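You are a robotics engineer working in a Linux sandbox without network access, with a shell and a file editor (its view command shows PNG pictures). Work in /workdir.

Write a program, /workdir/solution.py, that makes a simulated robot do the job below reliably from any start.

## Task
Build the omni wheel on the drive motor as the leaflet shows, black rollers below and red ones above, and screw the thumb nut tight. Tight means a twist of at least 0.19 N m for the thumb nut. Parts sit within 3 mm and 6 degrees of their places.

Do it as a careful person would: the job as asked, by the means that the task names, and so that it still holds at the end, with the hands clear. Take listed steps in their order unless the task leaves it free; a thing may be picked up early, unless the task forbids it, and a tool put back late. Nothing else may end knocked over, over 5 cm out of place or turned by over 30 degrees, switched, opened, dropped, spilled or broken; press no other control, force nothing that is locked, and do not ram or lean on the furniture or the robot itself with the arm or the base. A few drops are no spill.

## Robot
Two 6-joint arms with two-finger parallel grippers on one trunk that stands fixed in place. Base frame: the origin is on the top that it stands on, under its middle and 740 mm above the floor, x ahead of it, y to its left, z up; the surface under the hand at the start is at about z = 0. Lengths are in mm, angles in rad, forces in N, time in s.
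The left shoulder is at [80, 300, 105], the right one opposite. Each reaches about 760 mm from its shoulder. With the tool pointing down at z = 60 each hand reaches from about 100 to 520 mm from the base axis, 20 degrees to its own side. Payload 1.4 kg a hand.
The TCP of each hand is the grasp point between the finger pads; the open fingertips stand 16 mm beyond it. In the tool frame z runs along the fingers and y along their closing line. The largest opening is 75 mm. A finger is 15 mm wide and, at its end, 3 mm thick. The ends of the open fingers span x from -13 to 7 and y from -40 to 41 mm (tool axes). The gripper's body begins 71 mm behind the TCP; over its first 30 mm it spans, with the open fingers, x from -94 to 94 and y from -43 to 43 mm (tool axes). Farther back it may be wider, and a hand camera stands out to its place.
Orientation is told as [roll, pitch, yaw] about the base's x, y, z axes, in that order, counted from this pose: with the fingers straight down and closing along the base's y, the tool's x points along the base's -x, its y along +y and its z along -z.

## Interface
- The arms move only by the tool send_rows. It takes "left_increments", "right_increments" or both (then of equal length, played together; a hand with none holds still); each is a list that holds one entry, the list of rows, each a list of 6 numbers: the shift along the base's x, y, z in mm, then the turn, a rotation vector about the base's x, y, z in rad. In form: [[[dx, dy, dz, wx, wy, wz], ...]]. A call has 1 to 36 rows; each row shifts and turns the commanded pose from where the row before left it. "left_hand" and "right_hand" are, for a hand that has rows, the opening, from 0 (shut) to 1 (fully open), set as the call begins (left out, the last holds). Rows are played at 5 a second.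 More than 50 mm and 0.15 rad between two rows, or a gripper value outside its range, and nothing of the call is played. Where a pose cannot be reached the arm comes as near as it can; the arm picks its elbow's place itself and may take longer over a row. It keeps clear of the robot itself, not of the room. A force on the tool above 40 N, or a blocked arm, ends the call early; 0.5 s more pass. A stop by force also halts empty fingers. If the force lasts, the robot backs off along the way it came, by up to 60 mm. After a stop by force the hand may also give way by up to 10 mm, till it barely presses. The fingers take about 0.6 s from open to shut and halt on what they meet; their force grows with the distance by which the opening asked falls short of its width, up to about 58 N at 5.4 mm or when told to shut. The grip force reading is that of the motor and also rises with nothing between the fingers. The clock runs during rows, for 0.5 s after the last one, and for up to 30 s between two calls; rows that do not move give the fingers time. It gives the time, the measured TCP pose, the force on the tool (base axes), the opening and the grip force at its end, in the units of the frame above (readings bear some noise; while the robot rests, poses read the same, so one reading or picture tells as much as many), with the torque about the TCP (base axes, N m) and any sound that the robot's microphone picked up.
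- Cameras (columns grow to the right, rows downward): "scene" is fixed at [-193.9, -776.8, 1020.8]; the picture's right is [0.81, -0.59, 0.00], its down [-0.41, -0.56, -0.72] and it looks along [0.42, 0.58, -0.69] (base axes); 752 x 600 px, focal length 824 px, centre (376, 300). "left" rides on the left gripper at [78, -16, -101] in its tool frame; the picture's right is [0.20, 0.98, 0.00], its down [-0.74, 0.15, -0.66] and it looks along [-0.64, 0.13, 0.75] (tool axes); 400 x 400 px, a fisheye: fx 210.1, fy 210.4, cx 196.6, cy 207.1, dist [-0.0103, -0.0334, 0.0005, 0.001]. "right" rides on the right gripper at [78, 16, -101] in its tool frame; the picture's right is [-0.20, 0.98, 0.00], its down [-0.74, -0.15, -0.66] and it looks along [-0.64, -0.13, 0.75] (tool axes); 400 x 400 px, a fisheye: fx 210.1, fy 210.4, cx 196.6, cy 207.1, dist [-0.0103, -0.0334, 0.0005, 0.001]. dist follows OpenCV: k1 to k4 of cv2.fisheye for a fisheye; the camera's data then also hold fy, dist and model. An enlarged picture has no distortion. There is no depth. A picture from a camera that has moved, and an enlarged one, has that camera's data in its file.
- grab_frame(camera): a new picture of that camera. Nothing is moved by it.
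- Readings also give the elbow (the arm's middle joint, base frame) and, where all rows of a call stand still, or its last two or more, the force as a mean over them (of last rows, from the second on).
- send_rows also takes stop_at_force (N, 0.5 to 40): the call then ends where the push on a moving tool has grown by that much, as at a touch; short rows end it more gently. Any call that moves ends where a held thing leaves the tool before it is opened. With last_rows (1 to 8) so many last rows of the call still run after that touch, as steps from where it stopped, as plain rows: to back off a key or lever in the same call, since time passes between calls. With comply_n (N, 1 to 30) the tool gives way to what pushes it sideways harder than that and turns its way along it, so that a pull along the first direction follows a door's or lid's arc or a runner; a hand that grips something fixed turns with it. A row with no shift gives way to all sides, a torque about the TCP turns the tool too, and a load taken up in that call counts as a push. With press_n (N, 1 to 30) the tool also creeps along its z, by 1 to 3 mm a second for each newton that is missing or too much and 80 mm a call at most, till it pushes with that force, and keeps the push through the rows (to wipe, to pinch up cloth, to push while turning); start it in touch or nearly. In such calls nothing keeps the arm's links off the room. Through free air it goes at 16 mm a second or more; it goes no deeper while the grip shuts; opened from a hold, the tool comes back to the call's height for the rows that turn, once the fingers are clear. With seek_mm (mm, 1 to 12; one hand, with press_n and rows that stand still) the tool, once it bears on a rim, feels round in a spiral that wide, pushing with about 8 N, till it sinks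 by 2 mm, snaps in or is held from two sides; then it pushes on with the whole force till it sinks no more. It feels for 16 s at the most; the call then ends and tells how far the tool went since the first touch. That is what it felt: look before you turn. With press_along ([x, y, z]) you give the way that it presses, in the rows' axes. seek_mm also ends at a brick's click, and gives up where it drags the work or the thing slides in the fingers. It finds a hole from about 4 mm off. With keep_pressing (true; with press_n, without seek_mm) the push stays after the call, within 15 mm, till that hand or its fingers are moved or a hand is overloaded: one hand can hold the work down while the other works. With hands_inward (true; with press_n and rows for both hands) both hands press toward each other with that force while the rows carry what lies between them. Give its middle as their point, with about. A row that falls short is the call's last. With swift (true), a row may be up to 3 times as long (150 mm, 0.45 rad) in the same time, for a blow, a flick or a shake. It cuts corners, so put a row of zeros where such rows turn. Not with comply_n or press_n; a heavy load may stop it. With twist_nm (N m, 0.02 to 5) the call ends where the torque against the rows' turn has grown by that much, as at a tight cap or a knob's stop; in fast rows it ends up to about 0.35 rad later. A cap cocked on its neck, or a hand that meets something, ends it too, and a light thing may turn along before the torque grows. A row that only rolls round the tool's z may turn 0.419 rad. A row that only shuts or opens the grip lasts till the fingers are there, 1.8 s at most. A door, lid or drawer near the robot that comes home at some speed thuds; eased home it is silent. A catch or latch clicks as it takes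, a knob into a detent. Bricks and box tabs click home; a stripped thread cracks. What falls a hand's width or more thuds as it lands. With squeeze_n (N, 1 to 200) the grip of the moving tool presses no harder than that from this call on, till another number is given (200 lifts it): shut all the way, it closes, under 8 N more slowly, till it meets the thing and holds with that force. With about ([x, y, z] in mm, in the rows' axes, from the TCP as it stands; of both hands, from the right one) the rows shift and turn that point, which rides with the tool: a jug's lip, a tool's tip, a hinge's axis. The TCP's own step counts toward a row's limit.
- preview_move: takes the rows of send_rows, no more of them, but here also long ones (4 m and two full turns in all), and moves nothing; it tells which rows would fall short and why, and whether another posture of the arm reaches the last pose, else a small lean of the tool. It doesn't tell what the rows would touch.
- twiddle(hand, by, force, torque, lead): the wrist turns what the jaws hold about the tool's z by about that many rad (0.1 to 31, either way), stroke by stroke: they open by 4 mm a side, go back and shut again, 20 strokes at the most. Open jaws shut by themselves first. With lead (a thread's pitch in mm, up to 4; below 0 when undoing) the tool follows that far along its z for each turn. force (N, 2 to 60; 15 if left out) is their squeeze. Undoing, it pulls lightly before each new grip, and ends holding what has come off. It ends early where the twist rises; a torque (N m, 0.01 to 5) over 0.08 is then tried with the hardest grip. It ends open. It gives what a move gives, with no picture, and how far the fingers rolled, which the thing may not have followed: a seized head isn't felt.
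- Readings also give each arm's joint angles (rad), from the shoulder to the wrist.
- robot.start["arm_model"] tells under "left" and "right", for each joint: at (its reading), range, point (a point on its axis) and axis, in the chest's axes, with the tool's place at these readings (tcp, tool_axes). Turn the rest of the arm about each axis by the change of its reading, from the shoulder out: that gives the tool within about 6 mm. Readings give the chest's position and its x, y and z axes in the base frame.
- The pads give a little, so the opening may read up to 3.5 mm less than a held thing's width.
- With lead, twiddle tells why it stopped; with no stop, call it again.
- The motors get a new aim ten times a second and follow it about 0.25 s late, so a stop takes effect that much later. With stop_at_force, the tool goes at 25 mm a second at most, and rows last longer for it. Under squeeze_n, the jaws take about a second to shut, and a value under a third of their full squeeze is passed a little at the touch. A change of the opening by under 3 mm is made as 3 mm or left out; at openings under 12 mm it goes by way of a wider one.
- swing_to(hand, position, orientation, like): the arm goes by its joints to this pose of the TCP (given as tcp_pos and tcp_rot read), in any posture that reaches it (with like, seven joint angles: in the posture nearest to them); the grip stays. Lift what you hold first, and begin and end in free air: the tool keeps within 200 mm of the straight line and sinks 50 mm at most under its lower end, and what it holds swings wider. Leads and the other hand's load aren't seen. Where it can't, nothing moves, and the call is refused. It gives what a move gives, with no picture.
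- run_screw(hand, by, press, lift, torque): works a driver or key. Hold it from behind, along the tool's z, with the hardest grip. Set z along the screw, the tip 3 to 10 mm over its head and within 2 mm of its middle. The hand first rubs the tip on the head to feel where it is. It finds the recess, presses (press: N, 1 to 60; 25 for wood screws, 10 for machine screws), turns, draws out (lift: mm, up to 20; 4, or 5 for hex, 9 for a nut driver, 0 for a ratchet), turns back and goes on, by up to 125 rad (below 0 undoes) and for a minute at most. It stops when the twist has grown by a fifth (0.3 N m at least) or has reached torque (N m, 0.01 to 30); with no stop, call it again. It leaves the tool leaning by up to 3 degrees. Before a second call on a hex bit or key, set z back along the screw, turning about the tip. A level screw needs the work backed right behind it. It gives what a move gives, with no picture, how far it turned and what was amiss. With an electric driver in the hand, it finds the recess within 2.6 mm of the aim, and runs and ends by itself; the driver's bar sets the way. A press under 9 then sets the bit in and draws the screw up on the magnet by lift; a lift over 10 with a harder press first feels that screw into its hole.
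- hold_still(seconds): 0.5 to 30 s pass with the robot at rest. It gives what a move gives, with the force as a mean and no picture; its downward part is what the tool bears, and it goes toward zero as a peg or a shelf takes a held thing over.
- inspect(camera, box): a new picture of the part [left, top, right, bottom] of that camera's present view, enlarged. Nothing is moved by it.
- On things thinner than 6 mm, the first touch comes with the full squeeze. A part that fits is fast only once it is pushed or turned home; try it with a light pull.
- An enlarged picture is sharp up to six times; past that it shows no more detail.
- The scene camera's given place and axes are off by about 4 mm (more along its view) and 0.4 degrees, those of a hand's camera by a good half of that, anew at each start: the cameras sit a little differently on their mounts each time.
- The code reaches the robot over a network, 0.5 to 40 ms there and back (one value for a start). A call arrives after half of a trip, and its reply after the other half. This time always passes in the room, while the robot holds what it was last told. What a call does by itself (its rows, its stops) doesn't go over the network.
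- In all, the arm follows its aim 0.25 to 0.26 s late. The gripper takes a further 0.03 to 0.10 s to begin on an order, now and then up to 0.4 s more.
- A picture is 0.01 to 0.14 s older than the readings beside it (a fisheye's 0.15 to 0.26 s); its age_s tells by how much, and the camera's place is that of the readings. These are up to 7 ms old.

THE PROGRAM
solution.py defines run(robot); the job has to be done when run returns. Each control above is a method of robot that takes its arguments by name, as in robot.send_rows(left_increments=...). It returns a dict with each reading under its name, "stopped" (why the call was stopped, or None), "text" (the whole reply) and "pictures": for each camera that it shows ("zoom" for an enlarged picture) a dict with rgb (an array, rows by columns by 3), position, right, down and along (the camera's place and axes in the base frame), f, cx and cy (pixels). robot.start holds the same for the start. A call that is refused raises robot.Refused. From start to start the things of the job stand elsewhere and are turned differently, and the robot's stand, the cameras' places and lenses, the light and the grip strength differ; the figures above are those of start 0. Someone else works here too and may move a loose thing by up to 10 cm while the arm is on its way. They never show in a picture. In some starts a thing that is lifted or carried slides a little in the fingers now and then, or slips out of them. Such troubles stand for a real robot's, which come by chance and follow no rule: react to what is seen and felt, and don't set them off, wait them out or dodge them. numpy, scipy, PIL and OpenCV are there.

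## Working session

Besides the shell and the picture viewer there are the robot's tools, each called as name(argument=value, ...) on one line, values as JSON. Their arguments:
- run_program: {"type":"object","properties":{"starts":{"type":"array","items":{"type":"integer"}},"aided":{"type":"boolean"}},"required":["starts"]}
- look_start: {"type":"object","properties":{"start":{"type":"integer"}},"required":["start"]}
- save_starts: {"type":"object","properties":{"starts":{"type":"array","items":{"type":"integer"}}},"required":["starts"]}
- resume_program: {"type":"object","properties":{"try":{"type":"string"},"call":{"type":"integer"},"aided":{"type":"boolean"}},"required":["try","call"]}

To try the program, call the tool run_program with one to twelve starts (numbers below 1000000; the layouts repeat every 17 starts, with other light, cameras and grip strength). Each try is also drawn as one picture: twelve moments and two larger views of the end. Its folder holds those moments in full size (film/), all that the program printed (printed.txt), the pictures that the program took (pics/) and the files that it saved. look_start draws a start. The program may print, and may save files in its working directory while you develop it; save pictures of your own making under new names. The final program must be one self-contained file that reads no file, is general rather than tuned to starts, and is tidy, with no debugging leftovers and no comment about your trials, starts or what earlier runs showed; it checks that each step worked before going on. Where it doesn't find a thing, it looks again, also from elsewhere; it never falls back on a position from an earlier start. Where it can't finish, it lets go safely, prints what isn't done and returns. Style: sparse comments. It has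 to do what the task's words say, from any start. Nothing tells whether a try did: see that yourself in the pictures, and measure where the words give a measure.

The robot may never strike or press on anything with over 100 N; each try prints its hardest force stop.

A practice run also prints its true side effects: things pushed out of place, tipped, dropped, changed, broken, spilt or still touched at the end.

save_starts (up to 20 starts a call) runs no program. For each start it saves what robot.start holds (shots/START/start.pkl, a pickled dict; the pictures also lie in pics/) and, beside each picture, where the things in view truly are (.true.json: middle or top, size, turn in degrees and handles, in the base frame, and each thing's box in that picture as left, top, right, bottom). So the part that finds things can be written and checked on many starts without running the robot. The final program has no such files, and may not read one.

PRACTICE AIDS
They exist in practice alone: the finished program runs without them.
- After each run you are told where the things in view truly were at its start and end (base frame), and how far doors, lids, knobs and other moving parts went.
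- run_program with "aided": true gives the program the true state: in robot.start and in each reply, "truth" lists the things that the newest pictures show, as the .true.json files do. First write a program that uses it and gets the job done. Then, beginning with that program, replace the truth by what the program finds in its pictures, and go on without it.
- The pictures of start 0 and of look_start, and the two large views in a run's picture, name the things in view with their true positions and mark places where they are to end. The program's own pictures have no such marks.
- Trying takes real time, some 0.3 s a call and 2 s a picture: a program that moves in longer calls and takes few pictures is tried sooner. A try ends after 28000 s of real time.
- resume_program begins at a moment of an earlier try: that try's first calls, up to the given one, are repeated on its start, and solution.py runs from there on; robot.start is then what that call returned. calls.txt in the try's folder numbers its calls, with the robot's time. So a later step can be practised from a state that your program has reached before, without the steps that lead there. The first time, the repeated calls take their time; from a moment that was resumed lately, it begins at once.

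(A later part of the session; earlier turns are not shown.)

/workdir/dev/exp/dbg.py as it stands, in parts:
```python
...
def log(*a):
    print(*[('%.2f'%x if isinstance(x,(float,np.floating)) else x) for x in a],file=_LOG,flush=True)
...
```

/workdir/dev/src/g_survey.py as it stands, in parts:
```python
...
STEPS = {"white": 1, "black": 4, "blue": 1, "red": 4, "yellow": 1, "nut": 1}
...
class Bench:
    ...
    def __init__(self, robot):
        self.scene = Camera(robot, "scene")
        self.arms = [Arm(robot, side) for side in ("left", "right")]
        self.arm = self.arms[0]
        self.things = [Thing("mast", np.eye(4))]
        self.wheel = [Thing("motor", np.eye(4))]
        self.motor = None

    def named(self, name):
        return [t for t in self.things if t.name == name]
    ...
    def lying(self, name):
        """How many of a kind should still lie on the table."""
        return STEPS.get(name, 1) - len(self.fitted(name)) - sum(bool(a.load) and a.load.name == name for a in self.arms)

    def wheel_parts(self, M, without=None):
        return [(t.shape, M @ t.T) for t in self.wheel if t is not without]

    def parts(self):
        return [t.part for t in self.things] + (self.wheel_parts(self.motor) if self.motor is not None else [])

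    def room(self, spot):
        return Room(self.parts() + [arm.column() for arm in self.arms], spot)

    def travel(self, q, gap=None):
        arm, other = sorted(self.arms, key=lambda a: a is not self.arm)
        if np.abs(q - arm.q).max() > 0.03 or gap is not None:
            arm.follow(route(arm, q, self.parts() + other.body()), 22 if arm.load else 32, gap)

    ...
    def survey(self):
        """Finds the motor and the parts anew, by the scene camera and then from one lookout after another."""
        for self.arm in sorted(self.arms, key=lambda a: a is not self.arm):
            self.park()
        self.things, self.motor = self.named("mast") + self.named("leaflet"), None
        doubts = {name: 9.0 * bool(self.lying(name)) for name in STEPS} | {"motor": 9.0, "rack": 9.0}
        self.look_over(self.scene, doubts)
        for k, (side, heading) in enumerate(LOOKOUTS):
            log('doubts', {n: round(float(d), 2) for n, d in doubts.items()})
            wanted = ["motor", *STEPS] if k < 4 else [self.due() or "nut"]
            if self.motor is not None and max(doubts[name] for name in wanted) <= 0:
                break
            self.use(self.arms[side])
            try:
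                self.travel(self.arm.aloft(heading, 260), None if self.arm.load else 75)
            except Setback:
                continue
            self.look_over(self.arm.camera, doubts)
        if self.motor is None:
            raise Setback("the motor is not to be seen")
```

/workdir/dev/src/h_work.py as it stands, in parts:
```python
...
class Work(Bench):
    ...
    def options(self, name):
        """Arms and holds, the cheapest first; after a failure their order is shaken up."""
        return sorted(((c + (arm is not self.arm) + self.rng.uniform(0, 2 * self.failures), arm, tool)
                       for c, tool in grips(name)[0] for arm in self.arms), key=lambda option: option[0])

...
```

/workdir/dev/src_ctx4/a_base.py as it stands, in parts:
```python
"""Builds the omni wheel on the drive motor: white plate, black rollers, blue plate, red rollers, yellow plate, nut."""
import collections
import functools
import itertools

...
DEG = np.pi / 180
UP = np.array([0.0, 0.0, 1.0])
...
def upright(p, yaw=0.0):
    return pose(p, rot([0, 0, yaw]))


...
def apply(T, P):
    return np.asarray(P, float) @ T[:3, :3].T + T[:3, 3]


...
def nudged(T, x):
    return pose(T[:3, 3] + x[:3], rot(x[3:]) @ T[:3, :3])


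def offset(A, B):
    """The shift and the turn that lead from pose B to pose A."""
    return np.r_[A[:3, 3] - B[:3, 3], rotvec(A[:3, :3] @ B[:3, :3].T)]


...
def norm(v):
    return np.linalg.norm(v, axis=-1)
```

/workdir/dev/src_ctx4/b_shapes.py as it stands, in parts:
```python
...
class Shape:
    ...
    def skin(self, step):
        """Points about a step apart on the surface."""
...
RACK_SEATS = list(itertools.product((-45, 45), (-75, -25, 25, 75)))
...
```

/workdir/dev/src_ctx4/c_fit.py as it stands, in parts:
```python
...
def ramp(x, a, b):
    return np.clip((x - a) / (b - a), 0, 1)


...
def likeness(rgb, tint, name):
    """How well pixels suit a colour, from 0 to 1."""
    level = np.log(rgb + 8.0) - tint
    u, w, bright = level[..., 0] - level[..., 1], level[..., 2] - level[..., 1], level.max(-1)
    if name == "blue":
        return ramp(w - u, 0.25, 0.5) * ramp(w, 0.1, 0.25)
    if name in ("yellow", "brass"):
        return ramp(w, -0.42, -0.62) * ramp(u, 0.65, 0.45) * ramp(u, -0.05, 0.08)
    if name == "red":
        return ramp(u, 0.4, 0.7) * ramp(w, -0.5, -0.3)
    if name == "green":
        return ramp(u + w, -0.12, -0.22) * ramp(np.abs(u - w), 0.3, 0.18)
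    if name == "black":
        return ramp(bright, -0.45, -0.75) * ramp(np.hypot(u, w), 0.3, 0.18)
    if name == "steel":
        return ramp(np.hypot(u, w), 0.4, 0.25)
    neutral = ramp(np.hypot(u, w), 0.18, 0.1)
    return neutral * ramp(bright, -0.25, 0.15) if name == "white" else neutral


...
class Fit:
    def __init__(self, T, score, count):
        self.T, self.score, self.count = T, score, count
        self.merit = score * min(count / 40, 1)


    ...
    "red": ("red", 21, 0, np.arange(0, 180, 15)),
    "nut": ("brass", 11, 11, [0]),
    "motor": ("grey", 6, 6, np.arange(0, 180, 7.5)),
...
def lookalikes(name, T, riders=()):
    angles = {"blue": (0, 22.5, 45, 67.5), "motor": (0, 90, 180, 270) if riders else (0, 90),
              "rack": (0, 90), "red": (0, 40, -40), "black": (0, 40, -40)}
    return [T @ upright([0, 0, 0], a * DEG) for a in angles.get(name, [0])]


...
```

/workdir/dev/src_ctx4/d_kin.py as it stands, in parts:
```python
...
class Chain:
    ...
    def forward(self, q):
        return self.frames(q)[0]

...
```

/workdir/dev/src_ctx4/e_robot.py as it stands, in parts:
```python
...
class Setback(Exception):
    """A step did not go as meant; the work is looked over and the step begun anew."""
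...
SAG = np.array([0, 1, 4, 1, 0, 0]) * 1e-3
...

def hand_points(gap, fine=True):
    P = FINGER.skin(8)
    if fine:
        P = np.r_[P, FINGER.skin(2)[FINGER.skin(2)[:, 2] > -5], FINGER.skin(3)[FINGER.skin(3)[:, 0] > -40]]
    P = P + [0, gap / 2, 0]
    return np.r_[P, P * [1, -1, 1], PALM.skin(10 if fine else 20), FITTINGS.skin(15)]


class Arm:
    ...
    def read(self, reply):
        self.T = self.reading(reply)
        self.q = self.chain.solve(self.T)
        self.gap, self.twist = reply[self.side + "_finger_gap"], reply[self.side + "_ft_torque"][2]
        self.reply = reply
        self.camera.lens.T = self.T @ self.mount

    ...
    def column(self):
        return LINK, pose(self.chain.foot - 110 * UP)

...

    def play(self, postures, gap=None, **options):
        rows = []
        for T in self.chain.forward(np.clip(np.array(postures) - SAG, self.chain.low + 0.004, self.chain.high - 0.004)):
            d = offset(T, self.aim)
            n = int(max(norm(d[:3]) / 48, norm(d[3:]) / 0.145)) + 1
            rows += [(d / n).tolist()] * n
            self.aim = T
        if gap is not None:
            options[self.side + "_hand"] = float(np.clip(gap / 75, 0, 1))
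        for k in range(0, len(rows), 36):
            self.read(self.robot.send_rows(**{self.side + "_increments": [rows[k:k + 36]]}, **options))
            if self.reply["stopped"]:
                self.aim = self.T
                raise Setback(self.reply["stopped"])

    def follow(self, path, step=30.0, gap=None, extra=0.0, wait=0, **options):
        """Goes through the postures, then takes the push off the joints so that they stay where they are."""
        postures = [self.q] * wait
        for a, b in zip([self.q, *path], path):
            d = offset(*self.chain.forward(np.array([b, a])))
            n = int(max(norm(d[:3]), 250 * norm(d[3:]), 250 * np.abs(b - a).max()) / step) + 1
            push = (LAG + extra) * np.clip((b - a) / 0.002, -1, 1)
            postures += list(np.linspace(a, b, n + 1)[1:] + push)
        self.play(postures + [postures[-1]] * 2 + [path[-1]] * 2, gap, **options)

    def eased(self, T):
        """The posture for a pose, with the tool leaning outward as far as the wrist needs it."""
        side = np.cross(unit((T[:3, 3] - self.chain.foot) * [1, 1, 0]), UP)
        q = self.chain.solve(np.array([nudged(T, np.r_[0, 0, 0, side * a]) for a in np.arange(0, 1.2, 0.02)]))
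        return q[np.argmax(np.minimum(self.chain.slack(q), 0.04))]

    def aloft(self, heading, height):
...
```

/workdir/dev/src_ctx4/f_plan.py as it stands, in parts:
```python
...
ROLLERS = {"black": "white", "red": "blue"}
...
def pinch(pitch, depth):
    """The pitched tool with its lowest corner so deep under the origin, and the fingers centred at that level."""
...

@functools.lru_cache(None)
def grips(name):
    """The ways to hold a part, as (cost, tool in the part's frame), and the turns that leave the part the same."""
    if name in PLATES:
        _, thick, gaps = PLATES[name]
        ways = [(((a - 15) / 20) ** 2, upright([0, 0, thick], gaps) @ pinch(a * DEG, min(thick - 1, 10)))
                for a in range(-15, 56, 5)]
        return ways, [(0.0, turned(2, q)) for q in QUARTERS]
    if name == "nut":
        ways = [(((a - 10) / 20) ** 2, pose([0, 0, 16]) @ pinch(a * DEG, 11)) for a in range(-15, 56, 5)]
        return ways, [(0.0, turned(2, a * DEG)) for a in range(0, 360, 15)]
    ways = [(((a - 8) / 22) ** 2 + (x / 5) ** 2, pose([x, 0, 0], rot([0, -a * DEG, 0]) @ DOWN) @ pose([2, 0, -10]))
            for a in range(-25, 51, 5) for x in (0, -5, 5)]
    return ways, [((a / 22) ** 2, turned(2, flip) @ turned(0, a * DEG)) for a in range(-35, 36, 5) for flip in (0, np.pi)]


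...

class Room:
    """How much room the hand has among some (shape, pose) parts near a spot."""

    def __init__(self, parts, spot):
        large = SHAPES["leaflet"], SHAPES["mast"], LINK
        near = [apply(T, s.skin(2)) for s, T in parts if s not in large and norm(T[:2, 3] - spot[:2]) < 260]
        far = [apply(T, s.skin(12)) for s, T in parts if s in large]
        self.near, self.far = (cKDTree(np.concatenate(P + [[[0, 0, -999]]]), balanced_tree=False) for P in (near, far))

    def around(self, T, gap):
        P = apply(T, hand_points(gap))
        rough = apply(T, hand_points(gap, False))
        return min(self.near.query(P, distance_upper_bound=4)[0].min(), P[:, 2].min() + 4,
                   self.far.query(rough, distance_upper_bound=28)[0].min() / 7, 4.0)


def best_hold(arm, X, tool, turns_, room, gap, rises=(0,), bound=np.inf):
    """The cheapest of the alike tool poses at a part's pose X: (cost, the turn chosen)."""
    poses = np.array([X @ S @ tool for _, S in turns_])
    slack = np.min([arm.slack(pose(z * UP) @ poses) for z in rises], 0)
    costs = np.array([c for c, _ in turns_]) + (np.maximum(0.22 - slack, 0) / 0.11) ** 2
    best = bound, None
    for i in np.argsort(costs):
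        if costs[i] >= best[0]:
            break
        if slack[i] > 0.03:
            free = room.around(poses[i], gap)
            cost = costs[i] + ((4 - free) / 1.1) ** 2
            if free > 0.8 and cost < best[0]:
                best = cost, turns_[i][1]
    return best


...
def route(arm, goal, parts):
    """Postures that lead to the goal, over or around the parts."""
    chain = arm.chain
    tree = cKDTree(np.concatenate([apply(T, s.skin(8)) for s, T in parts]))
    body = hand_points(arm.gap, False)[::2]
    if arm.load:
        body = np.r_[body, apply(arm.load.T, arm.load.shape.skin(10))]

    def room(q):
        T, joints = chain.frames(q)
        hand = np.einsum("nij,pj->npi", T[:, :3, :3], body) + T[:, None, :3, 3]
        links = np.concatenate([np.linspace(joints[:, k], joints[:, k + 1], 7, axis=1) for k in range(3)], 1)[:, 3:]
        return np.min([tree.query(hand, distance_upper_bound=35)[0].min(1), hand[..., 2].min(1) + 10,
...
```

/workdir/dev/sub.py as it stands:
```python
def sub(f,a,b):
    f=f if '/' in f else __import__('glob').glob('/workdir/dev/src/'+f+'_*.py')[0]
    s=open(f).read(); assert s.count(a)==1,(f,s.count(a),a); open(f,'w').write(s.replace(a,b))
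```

```bash
cd /workdir/dev; python3 - <<'E'
from sub import sub
# --- vision
sub('c','''    if name in ("yellow", "brass"):
        return ramp(w, -0.42, -0.62) * ramp(u, 0.65, 0.45) * ramp(u, -0.05, 0.08)
''','''    if name == "yellow":
        return ramp(w, -0.42, -0.62) * ramp(u, 0.65, 0.45) * ramp(u, -0.05, 0.08)
    if name == "brass":
        return ramp(w, -0.22, -0.4) * ramp(u, -0.12, -0.02)
''')
sub('c','"nut": ("brass", 11, 11, [0])','"nut": ("yellow", 11, 11, [0])')
sub('c','min(count / 40, 1)','min(count / 80, 1)')
sub('c','''    angles = {"blue": (0, 22.5, 45, 67.5), "motor": (0, 90, 180, 270) if riders else (0, 90),
              "rack": (0, 90), "red": (0, 40, -40), "black": (0, 40, -40)}
''','''    square = (0, 90, 180, 270) if riders else (0, 90)
    angles = {"blue": (0, 22.5, 45, 67.5), "motor": square, "rack": square, "red": (0, 40, -40), "black": (0, 40, -40)}
''')
# --- arm
s=open('src/e_robot.py').read()
a,b=s.index('    def play(self'),s.index('    def follow(self')
s=s[:a]+'''    def play(self, postures, gap=None, **options):
        """Sends one row for each posture, rounded as the robot rounds it, and keeps count of its aim."""
        chain = self.chain
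        poses = list(chain.forward(np.clip(np.array(postures) - SAG, chain.low + 0.004, chain.high - 0.004)))
        if gap is not None:
            options[self.side + "_hand"] = float(np.clip(gap / 75, 0, 1))
        while poses:
            rows = []
            while poses and len(rows) < 36:
                d = offset(poses[0], self.aim)
                n = int(max(norm(d[:3]) / 48, norm(d[3:]) / 0.145)) + 1
                rows.append([*(d[:3] / n).round(1).tolist(), *(d[3:] / n).round(4).tolist()])
                self.aim = nudged(self.aim, np.array(rows[-1]))
                poses = poses[n == 1:]
            self.read(self.robot.send_rows(**{self.side + "_increments": [rows]}, **options))
            if self.reply["stopped"]:
                self.aim = self.T
                raise Setback(self.reply["stopped"])
            if "short by" in self.reply["text"]:
                log('SHORT', [l for l in self.reply["text"].splitlines() if "short by" in l])
                self.reset_aim()

    def reset_aim(self):
        """Makes the present pose the robot's aim, which shifts unseen when a row falls short."""
        here, now = self.T, {key: list(self.reply[f"{self.side}_{key}"]) for key in ("tcp_pos", "tcp_rot", "joint angles")}
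        with contextlib.suppress(self.robot.Refused):
            self.read(self.robot.swing_to(hand=self.side, position=now["tcp_pos"], orientation=now["tcp_rot"],
                                          like=now["joint angles"]))
            self.aim = self.T if self.reply["stopped"] else here

'''+s[b:]
open('src/e_robot.py','w').write(s)
sub('a','import collections\n','import collections\nimport contextlib\n')
sub('e','''def hand_points(gap, fine=True):''','''@functools.lru_cache(None)
def hand_points(gap, fine=True):''')
# --- plan
sub('f','''        ways = [(((a - 15) / 20) ** 2, upright([0, 0, thick], gaps) @ pinch(a * DEG, min(thick - 1, 10)))
                for a in range(-15, 56, 5)]''','''        ways = [(((a - 17) / 14) ** 2, upright([0, 0, thick], gaps) @ pinch(a * DEG, 6 if a > 5 else 4.5))
                for a in range(-15, 56, 5)]''')
sub('f','pinch(a * DEG, 11)','pinch(a * DEG, 9)')
s=open('src/f_plan.py').read()
a,b=s.index('class Room:'),s.index('def best_hold')
s=s[:a]+'''class Room:
    """How much room the hand has, from 0 to 4, among the parts it watches and the others, which are less sure."""

    def __init__(self, watched, others):
        near = [apply(T, s.skin(2)) for s, T in watched]
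        far = [apply(T, s.skin(8)) - drop * UP for s, T in others for drop in (0, 30, 60)]
        self.near, self.far = (cKDTree(np.concatenate(P + [[[0, 0, -999]]]), balanced_tree=False) for P in (near, far))

    def around(self, T, gap):
        fine, rough = hand_points(gap), hand_points(gap, False)
        near = self.near.query(apply(T, fine), distance_upper_bound=10)[0] / np.clip(0.08 * norm(fine), 4, 10)
        far = self.far.query(apply(T, rough), distance_upper_bound=40)[0] / np.minimum(12 + 0.22 * norm(rough), 40)
        return min(4 * near.min(), 4 * far.min(), apply(T, fine)[:, 2].min() + 4, 4.0)


'''+s[b:]
s=s.replace("body = hand_points(arm.gap, False)[::2]","body = hand_points(round(arm.gap), False)[::2]")
open('src/f_plan.py','w').write(s)
# --- survey
sub('g','''    def room(self, spot):
        return Room(self.parts() + [arm.column() for arm in self.arms], spot)

    def travel(self, q, gap=None):
        arm, other = sorted(self.arms, key=lambda a: a is not self.arm)
        if np.abs(q - arm.q).max() > 0.03 or gap is not None:
''','''    def group(self, thing):
        """The rack with its rollers if the thing is one of them, or else the thing alone."""
        for stand in self.named("rack"):
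            places = apply(stand.T, np.c_[RACK_SEATS, np.full(8, 22)])
            racked = [t for t in self.things if t.name in ROLLERS and norm(places - t.place).min() < 6]
            if thing in racked:
                return [stand, *racked]
        return [thing]

    def room(self, watched):
        """The room at some of the things, or at the wheel."""
        wheel, columns = self.wheel_parts(self.motor), [arm.column() for arm in self.arms]
        others = [t.part for t in self.things if t not in watched] + columns
        return Room(wheel, others) if watched is self.wheel else Room([t.part for t in watched], others + wheel)

    def travel(self, q, gap=None):
        arm, other = sorted(self.arms, key=lambda a: a is not self.arm)
        if np.abs(q - arm.q).max() > 0.03 or gap is not None:
            arm.reset_aim()
''')
sub('g','''        self.motor = None

    def named''','''        self.motor, self.motor_lost = None, True

    def named''')
sub('g','''        self.things, self.motor = self.named("mast") + self.named("leaflet"), None
        doubts = {name: 9.0 * bool(self.lying(name)) for name in STEPS} | {"motor": 9.0, "rack": 9.0}
''','''        self.things = self.named("mast") + self.named("leaflet")
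        doubts = {name: 9.0 * bool(self.lying(name)) for name in STEPS} | {"motor": 9.0 * self.motor_lost, "rack": 9.0}
''')
sub('g','''            if self.motor is not None and max(doubts[name] for name in wanted) <= 0:''','''            if doubts["motor"] < 1 and max(doubts[name] for name in wanted) <= 0:''')
sub('g','''        if self.motor is None:
            raise Setback("the motor is not to be seen")
''','''        if self.motor is None:
            raise Setback("the motor is not to be seen")
        self.motor_lost = False
''')
sub('g','''"""Finds the motor and the parts anew,''','''"""Finds the parts anew, and the motor if it is lost,''')
sub('g',''' by the scene camera and then from one lookout after another."""''',''' by the scene camera and then from the lookouts."""''')
E
grep -n "Finds the parts anew" src/g_survey.py
```

```text
157:        """Finds the parts anew, and the motor if it is lost, by the scene camera and then from the lookouts."""
```

```bash
cd /workdir/dev; wc -l src/*.py
```

```text
   85 src/a_base.py
  200 src/b_shapes.py
  305 src/c_fit.py
   62 src/d_kin.py
  224 src/e_robot.py
  149 src/f_plan.py
  176 src/g_survey.py
  383 src/h_work.py
   44 src/z_main.py
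 1628 total
```

```bash
cd /workdir/dev; cat src/h_work.py src/z_main.py
```

```text
# ---------------------------------------------------------------- handling the parts

ANCHOR = pose([0, 0, 110])
OPENING = {"white": (54, 44), "blue": (54, 44), "yellow": (54, 44), "black": (41, 36), "red": (41, 36), "nut": (54, 47)}
WIDTH = {"white": 34, "blue": 34, "yellow": 34, "black": 26, "red": 26, "nut": 35}
SQUEEZE = {"black": 22, "red": 22, "nut": 22}
TIGHT = 0.42  # N m at the wrist, of which up to 0.17 is its own friction

Plan = collections.namedtuple("Plan", "cost arm thing seat tool turn", defaults=[None] * 5)


class Work(Bench):
    """Takes parts and fits them, watching through the hand's camera.

    self.seen is the motor's pose as that camera sees it, so it shares the errors of the hand's readings.
    """

    def __init__(self, robot):
        super().__init__(robot)
        self.seen = None
        self.failures = 0
        self.tight = False
        self.rng = np.random.default_rng(0)

    def top_plate(self):
        return [t for t in self.wheel if t.name in PLATES or t.name == "motor"][-1]

    def free_seats(self, name):
        if name not in ROLLERS:
            return [pose(UP * (PLATES[name][0] if name in PLATES else NUT_SEAT))]
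        plate = self.top_plate()
        places = [plate.T @ L for L in seats(plate.name)]
        return [L for L in places if all(norm(t.place - L[:3, 3]) > 20 for t in self.fitted(name))]

    def hold_at_seat(self, arm, name, seat, tool, room, bound=np.inf):
        if name == "nut":
            return best_sweep(arm, self.motor, tool, room, OPENING[name][1])[:2]
        rise = 10 if name in ROLLERS else 132 - seat[2, 3]
        return best_hold(arm, self.motor @ seat, tool, grips(name)[1], room, OPENING[name][1], (0, rise), bound)

    def options(self, name):
        """Arms and holds, the cheapest first; after a failure their order is shaken up."""
        return sorted(((c + (arm is not self.arm) + self.rng.uniform(0, 2 * self.failures), arm, tool)
                       for c, tool in grips(name)[0] for arm in self.arms), key=lambda option: option[0])

    def choose(self, name, seat):
        """The best arm, part and hold for bringing a part to a seat, or with no seat just for taking it."""
        sources = [(t, self.room(t.place)) for t in self.named(name)]
        room, best = self.room(self.motor[:3, 3]), Plan(np.inf)
        for cost, arm, tool in self.options(name):
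            if seat is not None and cost < best.cost:
                more, turn = self.hold_at_seat(arm, name, seat, tool, room, best.cost - cost)
                cost += np.inf if turn is None else more
            for thing, around in sources if cost < best.cost else []:
                more, turn = best_hold(arm, thing.T, tool, grips(name)[1], around, OPENING[name][0], (0, 20), best.cost - cost)
                if turn is not None:
                    best = Plan(cost + more, arm, thing, seat, tool, turn)
        return best

    def see(self, name, T, known):
        """A close look at one part."""
        view = self.arm.camera.zoom(outline(name, T), 8)
        found = fit([view], [(SHAPES[name], np.eye(4))], T, (T, known), self.arm.parts())
        if found.score < 0.45:
            found = lock_on(view, name, scattered(T, 2, 5), self.arm.parts())
        if found.merit < 0.4:
            raise Setback("the " + name + " is out of sight")
        return alike(name, found.T, T)

    def spot(self, name, T, riders=()):
        """Finds a thing in the hand camera's whole view: where it is thought to be, or else nearby."""
        view, blockers = self.arm.camera.whole(), self.arm.with_load()
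        best = lock_on(view, name, scattered(T, 3 if name == "motor" else 2), blockers, riders)
        if best.merit < 0.55 or name == "motor" and not riders:
            others = [lock_on(view, name, [S for L in lookalikes(name, rough, riders) for S in scattered(L, 1)],
                              blockers, riders) for rough in [best.T] + hunt(view, name, T[:3, 3], 130, 3)]
            best = max([best] + others, key=lambda f: f.merit - norm(f.T[:3, 3] - T[:3, 3]) / 1000)
        log('spot', name, best.score, best.count, o6(offset(best.T, T)))
        if best.merit < 0.5:
            raise Setback("the " + name + " is not where it was")
        return best.T

    def close_in(self, name, X, tool, heights):
        """Brings the open hand to its hold on a part, and gives the part's pose."""
        arm = self.arm
        for height in heights:
            error = offset(shifted(X @ tool, height * UP), arm.T)
            log('pick', height, o6(error))
            if norm(error[:2]) < 1.5 and abs(error[2]) < 2 and norm(error[3:]) < 3 * DEG:
                break
            if norm(error[:3]) > 7 or norm(error[3:]) > 3 * DEG:
                arm.glide(nudged(arm.T, error))
            else:
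                arm.trim(arm.T[:3, 3], error[:3])
            X = self.see(name, X, spread(4, 2))
        if norm(offset(X @ tool, arm.T)[:3]) > 5:
            raise Setback("the hand does not get to the " + name)
        return X

    def take(self, plan):
        arm, thing, name = self.arm, plan.thing, plan.thing.name
        self.travel(arm.eased(shifted(thing.T @ plan.turn @ plan.tool, 55 * UP)), OPENING[name][0])
        X = alike(name, self.spot(name, thing.T), thing.T)
        if norm(X[:2, 3] - thing.place[:2]) > 30 or abs(yaw_of(inv(thing.T) @ X)) > 15 * DEG:
            thing.T = upright([*X[:2, 3], thing.place[2]], yaw_of(X))
            raise Moved("the " + name + " has been moved")
        X = self.close_in(name, self.see(name, X @ plan.turn, spread(8, 5)), plan.tool, (20, 0, 0, 0, 0))
        arm.grip(0, 7, squeeze_n=SQUEEZE.get(name, 200))
        log('gap', arm.gap, arm.reply[arm.side + '_grasp_force'])
        if abs(arm.gap - WIDTH[name]) > 5:
            raise Setback("the " + name + " is not gripped")
        arm.load = Thing(name, inv(arm.T) @ X)
        self.things.remove(thing)
        arm.glide(shifted(arm.T, 40 * UP))
        arm.load.T = inv(arm.T) @ self.see(name, arm.held(), spread(4, 5))
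        log('held', o6(offset(inv(arm.load.T), plan.tool)), arm.gap)

    def set_down(self):
        """Lays the held part on a bare spot of the table, as near to its middle as may be."""
        arm, name, view = self.arm, self.arm.load.name, self.scene.whole()
        size = norm(arm.load.shape.points[:, :2]).max() + 20
        parts = cKDTree(np.concatenate([apply(T, shape.skin(8)) for shape, T in self.parts()]))
        spots = np.array(list(itertools.product(range(120, 481, 30), range(-300, 301, 30), [14 * (name in ROLLERS)])))
        bare = view.shows(spots[:, None] + np.r_[ring(size, 0, 12), ring(size / 2, 0, 6)], "green").mean(1)
        costs = norm(spots - [250, 0, 0]) + 1000 * (1 - bare) + self.rng.uniform(0, 60, len(spots))
        turns_ = [(0.0, turned(2, a * DEG)) for a in range(0, 360, 15)]
        for spot in spots[np.argsort(costs)]:
            if parts.query(spot)[0] > size:
                lying = pose(spot, turn_between(arm.held()[:3, 2], UP) @ arm.held()[:3, :3])
                turn = best_hold(arm, lying, inv(arm.load.T), turns_, self.room(spot), OPENING[name][1], (0, 20), 8)[1]
                if turn is not None:
                    break
        else:
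            raise Setback("there is no room to lay the " + name + " down")
        T = lying @ turn @ inv(arm.load.T)
        self.travel(arm.eased(shifted(T, 45 * UP)))
        arm.glide(shifted(T, -5 * UP), 6)
        arm.grip(OPENING[name][1], 4)
        arm.load = None
        self.things.append(Thing(name, lying @ turn))
        arm.glide(shifted(arm.T, 55 * UP), 10)

    def find_wheel(self):
        Y = self.spot("motor", self.motor, self.wheel_parts(np.eye(4))[1:])
        before, self.motor, self.seen = self.motor, upright((Y @ ANCHOR)[:3, 3] * [1, 1, 0], yaw_of(Y)), Y
        if norm(self.motor[:3, 3] - before[:3, 3]) > 30 or abs(yaw_of(inv(before) @ Y)) > 15 * DEG:
            raise Moved("the motor has been moved")

    def refit_wheel(self, views, known, without=None):
        A = self.seen @ ANCHOR
        blockers = self.arm.with_load() + ([(without.shape, self.seen @ without.T)] if without else [])
        found = fit(views, self.wheel_parts(inv(ANCHOR), without), A, (A, known), blockers)
        self.seen = found.T @ inv(ANCHOR)
        if found.score < 0.4:
            self.find_wheel()

    def sight(self, known=spread(3, 1.2)):
        """Sees the held part and the wheel together."""
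        arm, load, X, top = self.arm, self.arm.load, self.arm.held(), self.top_plate()
        wide = apply(self.seen, ring(45, 60, 8) if top.name == "motor" else ring(60, top.place[2] + 6, 12))
        views = [arm.camera.zoom(outline(load.name, X), 8), arm.camera.zoom(np.r_[wide, [X[:3, 3]]], 6)]
        blockers = arm.parts() + self.wheel_parts(self.seen)
        found = fit(views, [(load.shape, np.eye(4))], X, (X, spread(2, 3)), blockers, (10, 5, 3))
        load.T = inv(arm.T) @ (alike(load.name, found.T, X) if found.score > 0.45 else self.see(load.name, X, spread(5, 8)))
        self.refit_wheel(views, known)
        if top.name != "motor":
            P = self.seen @ top.T
            P = fit(views, [(top.shape, np.eye(4))], P, (P, spread(1, [0.5, 0.5, 2])),
                    arm.with_load() + self.wheel_parts(self.seen, top), (6, 3)).T
            self.turn_plate(top, yaw_of(inv(self.seen) @ P))
            self.seen = P @ inv(top.T)

    def turn_plate(self, plate, yaw):
        """Notes a plate's play on the shaft; its rollers turn with it."""
        turn = turned(2, np.clip(wrap(yaw, np.pi / 2), -0.07, 0.07) - yaw_of(plate.T))
        for t in self.wheel:
            if t is plate or ROLLERS.get(t.name) == plate.name:
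                t.T = turn @ t.T

    def line_up(self, base, seat, height, tolerance):
        """Brings the held part over a seat (in the frame of a fitted part) so that the shoulder would lower it there."""
        arm = self.arm
        for tries in range(6):
            X, goal = arm.held(), self.seen @ base.T @ seat
            above = turn_between(self.seen[:3, 2], UP) @ (X[:3, 3] - goal[:3, 3])
            lowered = arm.chain.forward(arm.raised(arm.q, -above[2])) @ arm.load.T
            miss = -above - (lowered[:3, 3] - X[:3, 3])
            turn = rotvec(alike(arm.load.name, goal, lowered)[:3, :3] @ lowered[:3, :3].T)
            log('line', height, 'above', above[2], 'miss', miss[:2], 'turn', turn / DEG)
            coarse = abs(above[2] - height) > 9 or norm(miss[:2]) > 6 or norm(turn[:2]) > 3 * DEG
            if not coarse and (tries > 3 or norm(miss[:2]) < tolerance and abs(turn[2]) < 1.5 * tolerance * DEG):
                return above[2]
            if coarse:
                q = arm.chain.solve(nudged(lowered, np.r_[miss, turn]) @ inv(arm.load.T))
                arm.follow([arm.raised(q, height)], 10)
            else:
                arm.trim(X[:3, 3], [*miss[:2], (height - above[2]) * (abs(height - above[2]) > 3)], turn[2])
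            self.sight()
        raise Setback("the " + arm.load.name + " does not get over its seat")

    def bring(self, seat):
        """Carries the part over its seat, clear above the shaft, and finds the wheel there."""
        arm = self.arm
        height = SHAFT_TOP + 25 - seat[2, 3] - arm.load.shape.points[:, 2].min() / 2
        self.travel(arm.raised(arm.chain.solve(self.motor @ seat @ inv(arm.load.T)), height))
        self.find_wheel()
        self.sight(spread(6, 3))

    def lies(self, base, seat):
        """Where the held part is, seen from its seat."""
        return inv(self.seen @ base.T @ seat) @ self.arm.held()

    def locate(self, part, known):
        """Sees the wheel, and where a part that is no longer held lies on it: (pose, fit, the wide view)."""
        arm = self.arm
        views = [arm.camera.zoom(outline(part.name, self.seen @ part.T), 12),
                 arm.camera.zoom(apply(self.seen, np.r_[ring(62, 60, 12), ring(62, 130, 12)]), 6)]
        self.refit_wheel(views, spread(4, 1.5), part)
        X = self.seen @ part.T
        found = fit(views, [(part.shape, np.eye(4))], X, (X, known), arm.parts() + self.wheel_parts(self.seen, part))
        return inv(self.seen) @ alike(part.name, found.T, X), found, views[1]

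    def let_go(self, seat):
        """Opens, draws the hand up, and sees that the part sits."""
        arm, part = self.arm, Thing(self.arm.load.name, seat)
        arm.grip(OPENING[part.name][1], 4)
        arm.load = None
        arm.glide(shifted(arm.T, 25 * UP), 8)
        lies, found, view = self.locate(part, spread(4, 5))
        error = offset(lies, seat)
        log('LIES', part.name, o6(error), found.score)
        if found.score < 0.4 or norm(error[:3]) > 2.5 or norm(error[3:]) > 5 * DEG:
            raise Setback("the " + part.name + " does not sit")
        self.wheel.append(part)
        if part.name in PLATES:
            self.turn_plate(part, yaw_of(lies))
        arm.glide(shifted(arm.T, 30 * UP))

    def fit_plate(self, seat, turn):
        arm, level, base = self.arm, seat[2, 3], self.top_plate()
        at = lambda z: pose((z - base.place[2]) * UP) @ turn
        self.bring(pose(140 * UP) @ turn)
        self.line_up(base, at(140), 13, 1.5)
        arm.sink(self.line_up(base, at(123), 10, 0.9) + min(123 - level, 8), 0.005)
        for tries in range(6):
            self.sight()
            left = self.lies(base, at(level))[2, 3]
            log('plate left', left, o6(offset(self.lies(base, at(level)), np.eye(4))), 'read', arm.T[2, 3], arm.reply[arm.side + '_wrist_force'])
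            if left < 1.5:
                break
            if left + level < 121.5 and left > 9 and tries < 3:
                arm.follow(arm.line(shifted(arm.T, -left * UP)), 5, extra=0.003)
            else:
                arm.rock(arm.held()[:3, 3], min(left, 6), 1.5, 3 * DEG)
        self.let_go(upright(level * UP, yaw_of(base.T)))

    def fit_roller(self, place, turn):
        """Lowers the roller into its notches; where a pin catches, it lifts and aims a little aside."""
        arm, base = self.arm, self.top_plate()
        seat, caught = inv(base.T) @ place @ turn, []
        self.bring(place @ turn)
        self.line_up(base, seat, 42, 6)
        for _ in range(7):
            aim = min(np.arange(-3, 3.1, 0.25), key=lambda x: abs(x) + 3 * sum(max(1.2 - abs(x - c), 0) for c in caught))
            arm.sink(self.line_up(base, seat @ pose([aim, 0, 0]), 19.5, 0.6), 0.003)
            self.sight()
            lies = turn @ self.lies(base, seat)
            log('roller left', aim, o6(offset(lies @ inv(turn), np.eye(4))), 'read', arm.T[2, 3], arm.reply[arm.side + '_wrist_force'])
            if lies[2, 3] < 3:
                return self.let_go(base.T @ seat @ inv(turn))
            if lies[2, 3] > 9:
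                caught.append((inv(turn) @ lies)[0, 3])
            arm.sink(lies[2, 3] - 20)
            self.sight()
        raise Setback("the " + arm.load.name + " roller does not go in")

    def screw_path(self, X, tool, angle, step, press=0.0):
        """Postures that turn the nut clockwise from pose X, and down its thread."""
        return [self.arm.chain.solve(X @ upright(-(PITCH * a / (2 * np.pi) + press) * UP, -a) @ tool)
                for a in np.linspace(0, angle, int(angle / step) + 2)]

    def fit_nut(self, seat, turn):
        """Sets the nut on the end of the shaft and starts it on the thread."""
        arm, base = self.arm, self.wheel[0]
        self.bring(pose(141 * UP) @ turn)
        arm.sink(self.line_up(base, pose(141 * UP) @ turn, 8, 0.6) + 3, 0.003)
        for _ in range(4):
            self.sight()
            left = self.lies(base, pose(THREAD_TOP * UP))[2, 3]
            log('nut left', left)
            if left < 1.5:
                break
            arm.rock(arm.held()[:3, 3], min(left, 4), 1.5, 0)
        else:
            raise Setback("the nut does not go on the shaft")
        arm.follow(self.screw_path(arm.held(), inv(arm.load.T), 45 * DEG, 0.13, 1.5)[1:], 30)
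        self.let_go(pose((THREAD_TOP + 0.2) * UP))

    def snug(self, path):
        """Turns the nut in short steps with the hardest grip; True once the wrist feels it tight."""
        arm, twists = self.arm, []
        arm.grip(0, 6, squeeze_n=200)
        for a, b in zip(path, path[1:]):
            arm.play([b + LAG * np.clip((b - a) / 0.002, -1, 1)] * 2)
            twists.append(arm.twist)
            log('twist', arm.twist, (arm.q - b) * 1e3)
            if twists[-1] > TIGHT or len(twists) > 2 and min(twists[-3:]) > 0.8 * TIGHT:
                return True
        return False

    def tighten(self):
        """Screws the nut down stroke by stroke, with a light grip till it is nearly home."""
        nut, = self.fitted("nut")
        room = self.room(self.motor[:3, 3])
        sweeps = [(best_sweep(arm, self.motor, tool, room, OPENING["nut"][1]), c, arm, tool) for c, arm, tool in self.options("nut")]
        (_, turn, angle), _, arm, tool = min(sweeps, key=lambda s: s[0][0] + s[1])
        if turn is None:
            raise Setback("no hand can turn the nut")
        log('SWEEP', arm.side, angle / DEG, np.arccos(-tool[2, 2]) / DEG)
        self.use(arm)
        self.travel(arm.eased(shifted(self.motor @ nut.T @ turn @ tool, 45 * UP)), OPENING["nut"][0])
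        self.find_wheel()
        self.close_in("nut", self.see("nut", self.seen @ nut.T @ turn, spread(5, 3)), tool, (20, 0, 0))
        self.find_wheel()
        for stroke in range(int(16 * np.pi / angle)):
            lies, found, _ = self.locate(nut, spread(2, 2))
            log('nut at', lies[:3, 3], found.score, 'yaw', yaw_of(self.seen) / DEG)
            if found.score < 0.45:
                raise Setback("the nut is out of sight")
            nut.T = pose(lies[2, 3] * UP)
            X = self.seen @ nut.T @ turn
            error = offset(X @ tool, arm.T)
            if norm(error[:3]) > 2:
                arm.trim(arm.T[:3, 3], error[:3])
            if nut.place[2] > NUT_SEAT + 1.9 and not self.failures:
                path = self.screw_path(X, tool, angle, 0.13, 1.5 * (nut.place[2] > THREAD_TOP - 1.5))
                arm.follow(path[1:], 45, 0, wait=4, squeeze_n=15)
            else:
                self.tight = self.snug(self.screw_path(X, tool, angle, 0.1))
            arm.grip(OPENING["nut"][1], 4)
            if self.tight:
                break
            back = self.screw_path(X, tool, angle, 0.13)
            arm.follow(back[-2::-1], 45)
        arm.glide(shifted(arm.T, 25 * UP), 8)
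        lies, found, _ = self.locate(nut, spread(2, 2))
        log('nut ends', lies[:3, 3], found.score, 'yaw', yaw_of(self.seen) / DEG)
        self.tight = self.tight and lies[2, 3] < NUT_SEAT + 2
        if not self.tight:
            raise Setback("the nut does not go home")

    def add(self, name):
        """Takes a part of this kind, unless a hand holds one, and fits it."""
        places = self.free_seats(name)
        self.use(max(self.arms, key=lambda arm: (bool(arm.load), arm is self.arm)))
        if not self.arm.load:
            plan = max((self.choose(name, seat) for seat in places), key=lambda p: p.cost)
            plan = plan if plan.arm else self.choose(name, None)
            if not plan.arm:
                raise Setback("no " + name + " part is in sight and in reach")
            log('PLAN', name, plan.cost, plan.arm.side, 'pitch', np.arccos(-plan.tool[2, 2]) / DEG, plan.tool[:3, 3], plan.seat is not None and plan.seat[:3, 3])
            self.use(plan.arm)
            self.take(plan)
            places.sort(key=lambda seat: seat is not plan.seat)
        room = self.room(self.motor[:3, 3])
        for seat in places:
            turn = self.hold_at_seat(self.arm, name, seat, inv(self.arm.load.T), room)[1]
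            if turn is not None:
                return (self.fit_plate if name in PLATES else self.fit_roller if name in ROLLERS else self.fit_nut)(seat, turn)
        self.set_down()
        raise Moved("the " + name + " needs another hold")

    def back_off(self):
        """Notes whether the part is still held, and lifts the hand clear."""
        arm = self.arm
        arm.grip(None, 2)
        if arm.load and arm.gap < WIDTH[arm.load.name] - 12:
            arm.load = None
        if not arm.load:
            arm.grip(arm.gap + 10, 3)
        arm.glide(shifted(arm.T, 45 * UP), 10)


# ---------------------------------------------------------------- the job

def build(work, refused):
    """Does one step after another; after a setback it backs off, looks again and goes on."""
    trouble, fresh = None, False
    for _ in range(60):
        try:
            if trouble:
                work.back_off()
            if not work.named("leaflet"):
                work.begin()
            if work.motor is None or trouble and not (fresh and isinstance(trouble, Moved)):
                work.survey()
                fresh = True
            if work.arm.load and work.failures > 2:
                work.set_down()
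            if not work.due():
                return work.tighten()
            work.add(work.due())
            trouble, fresh, work.failures = None, False, 0
        except (Setback, refused) as error:
            print("Setback:", str(error)[:120])
            trouble = error
            work.failures += 1
            if work.failures > 7:
                return


def run(robot):
    work = Work(robot)
    build(work, robot.Refused)
    for work.arm in sorted(work.arms, key=lambda arm: arm is not work.arm):
        for step in ([work.set_down] if work.arm.load else []) + [work.back_off, work.park]:
            try:
                step()
            except (Setback, robot.Refused) as error:
                print("Setback:", str(error)[:120])
    missing = [f"{count - len(work.fitted(name))} {name}" for name, count in STEPS.items() if len(work.fitted(name)) < count]
    if work.tight:
        print("The wheel is built and the nut is tight.")
    else:
        print("Not done: the nut is not tight; parts not fitted:", ", ".join(missing) or "none")
```

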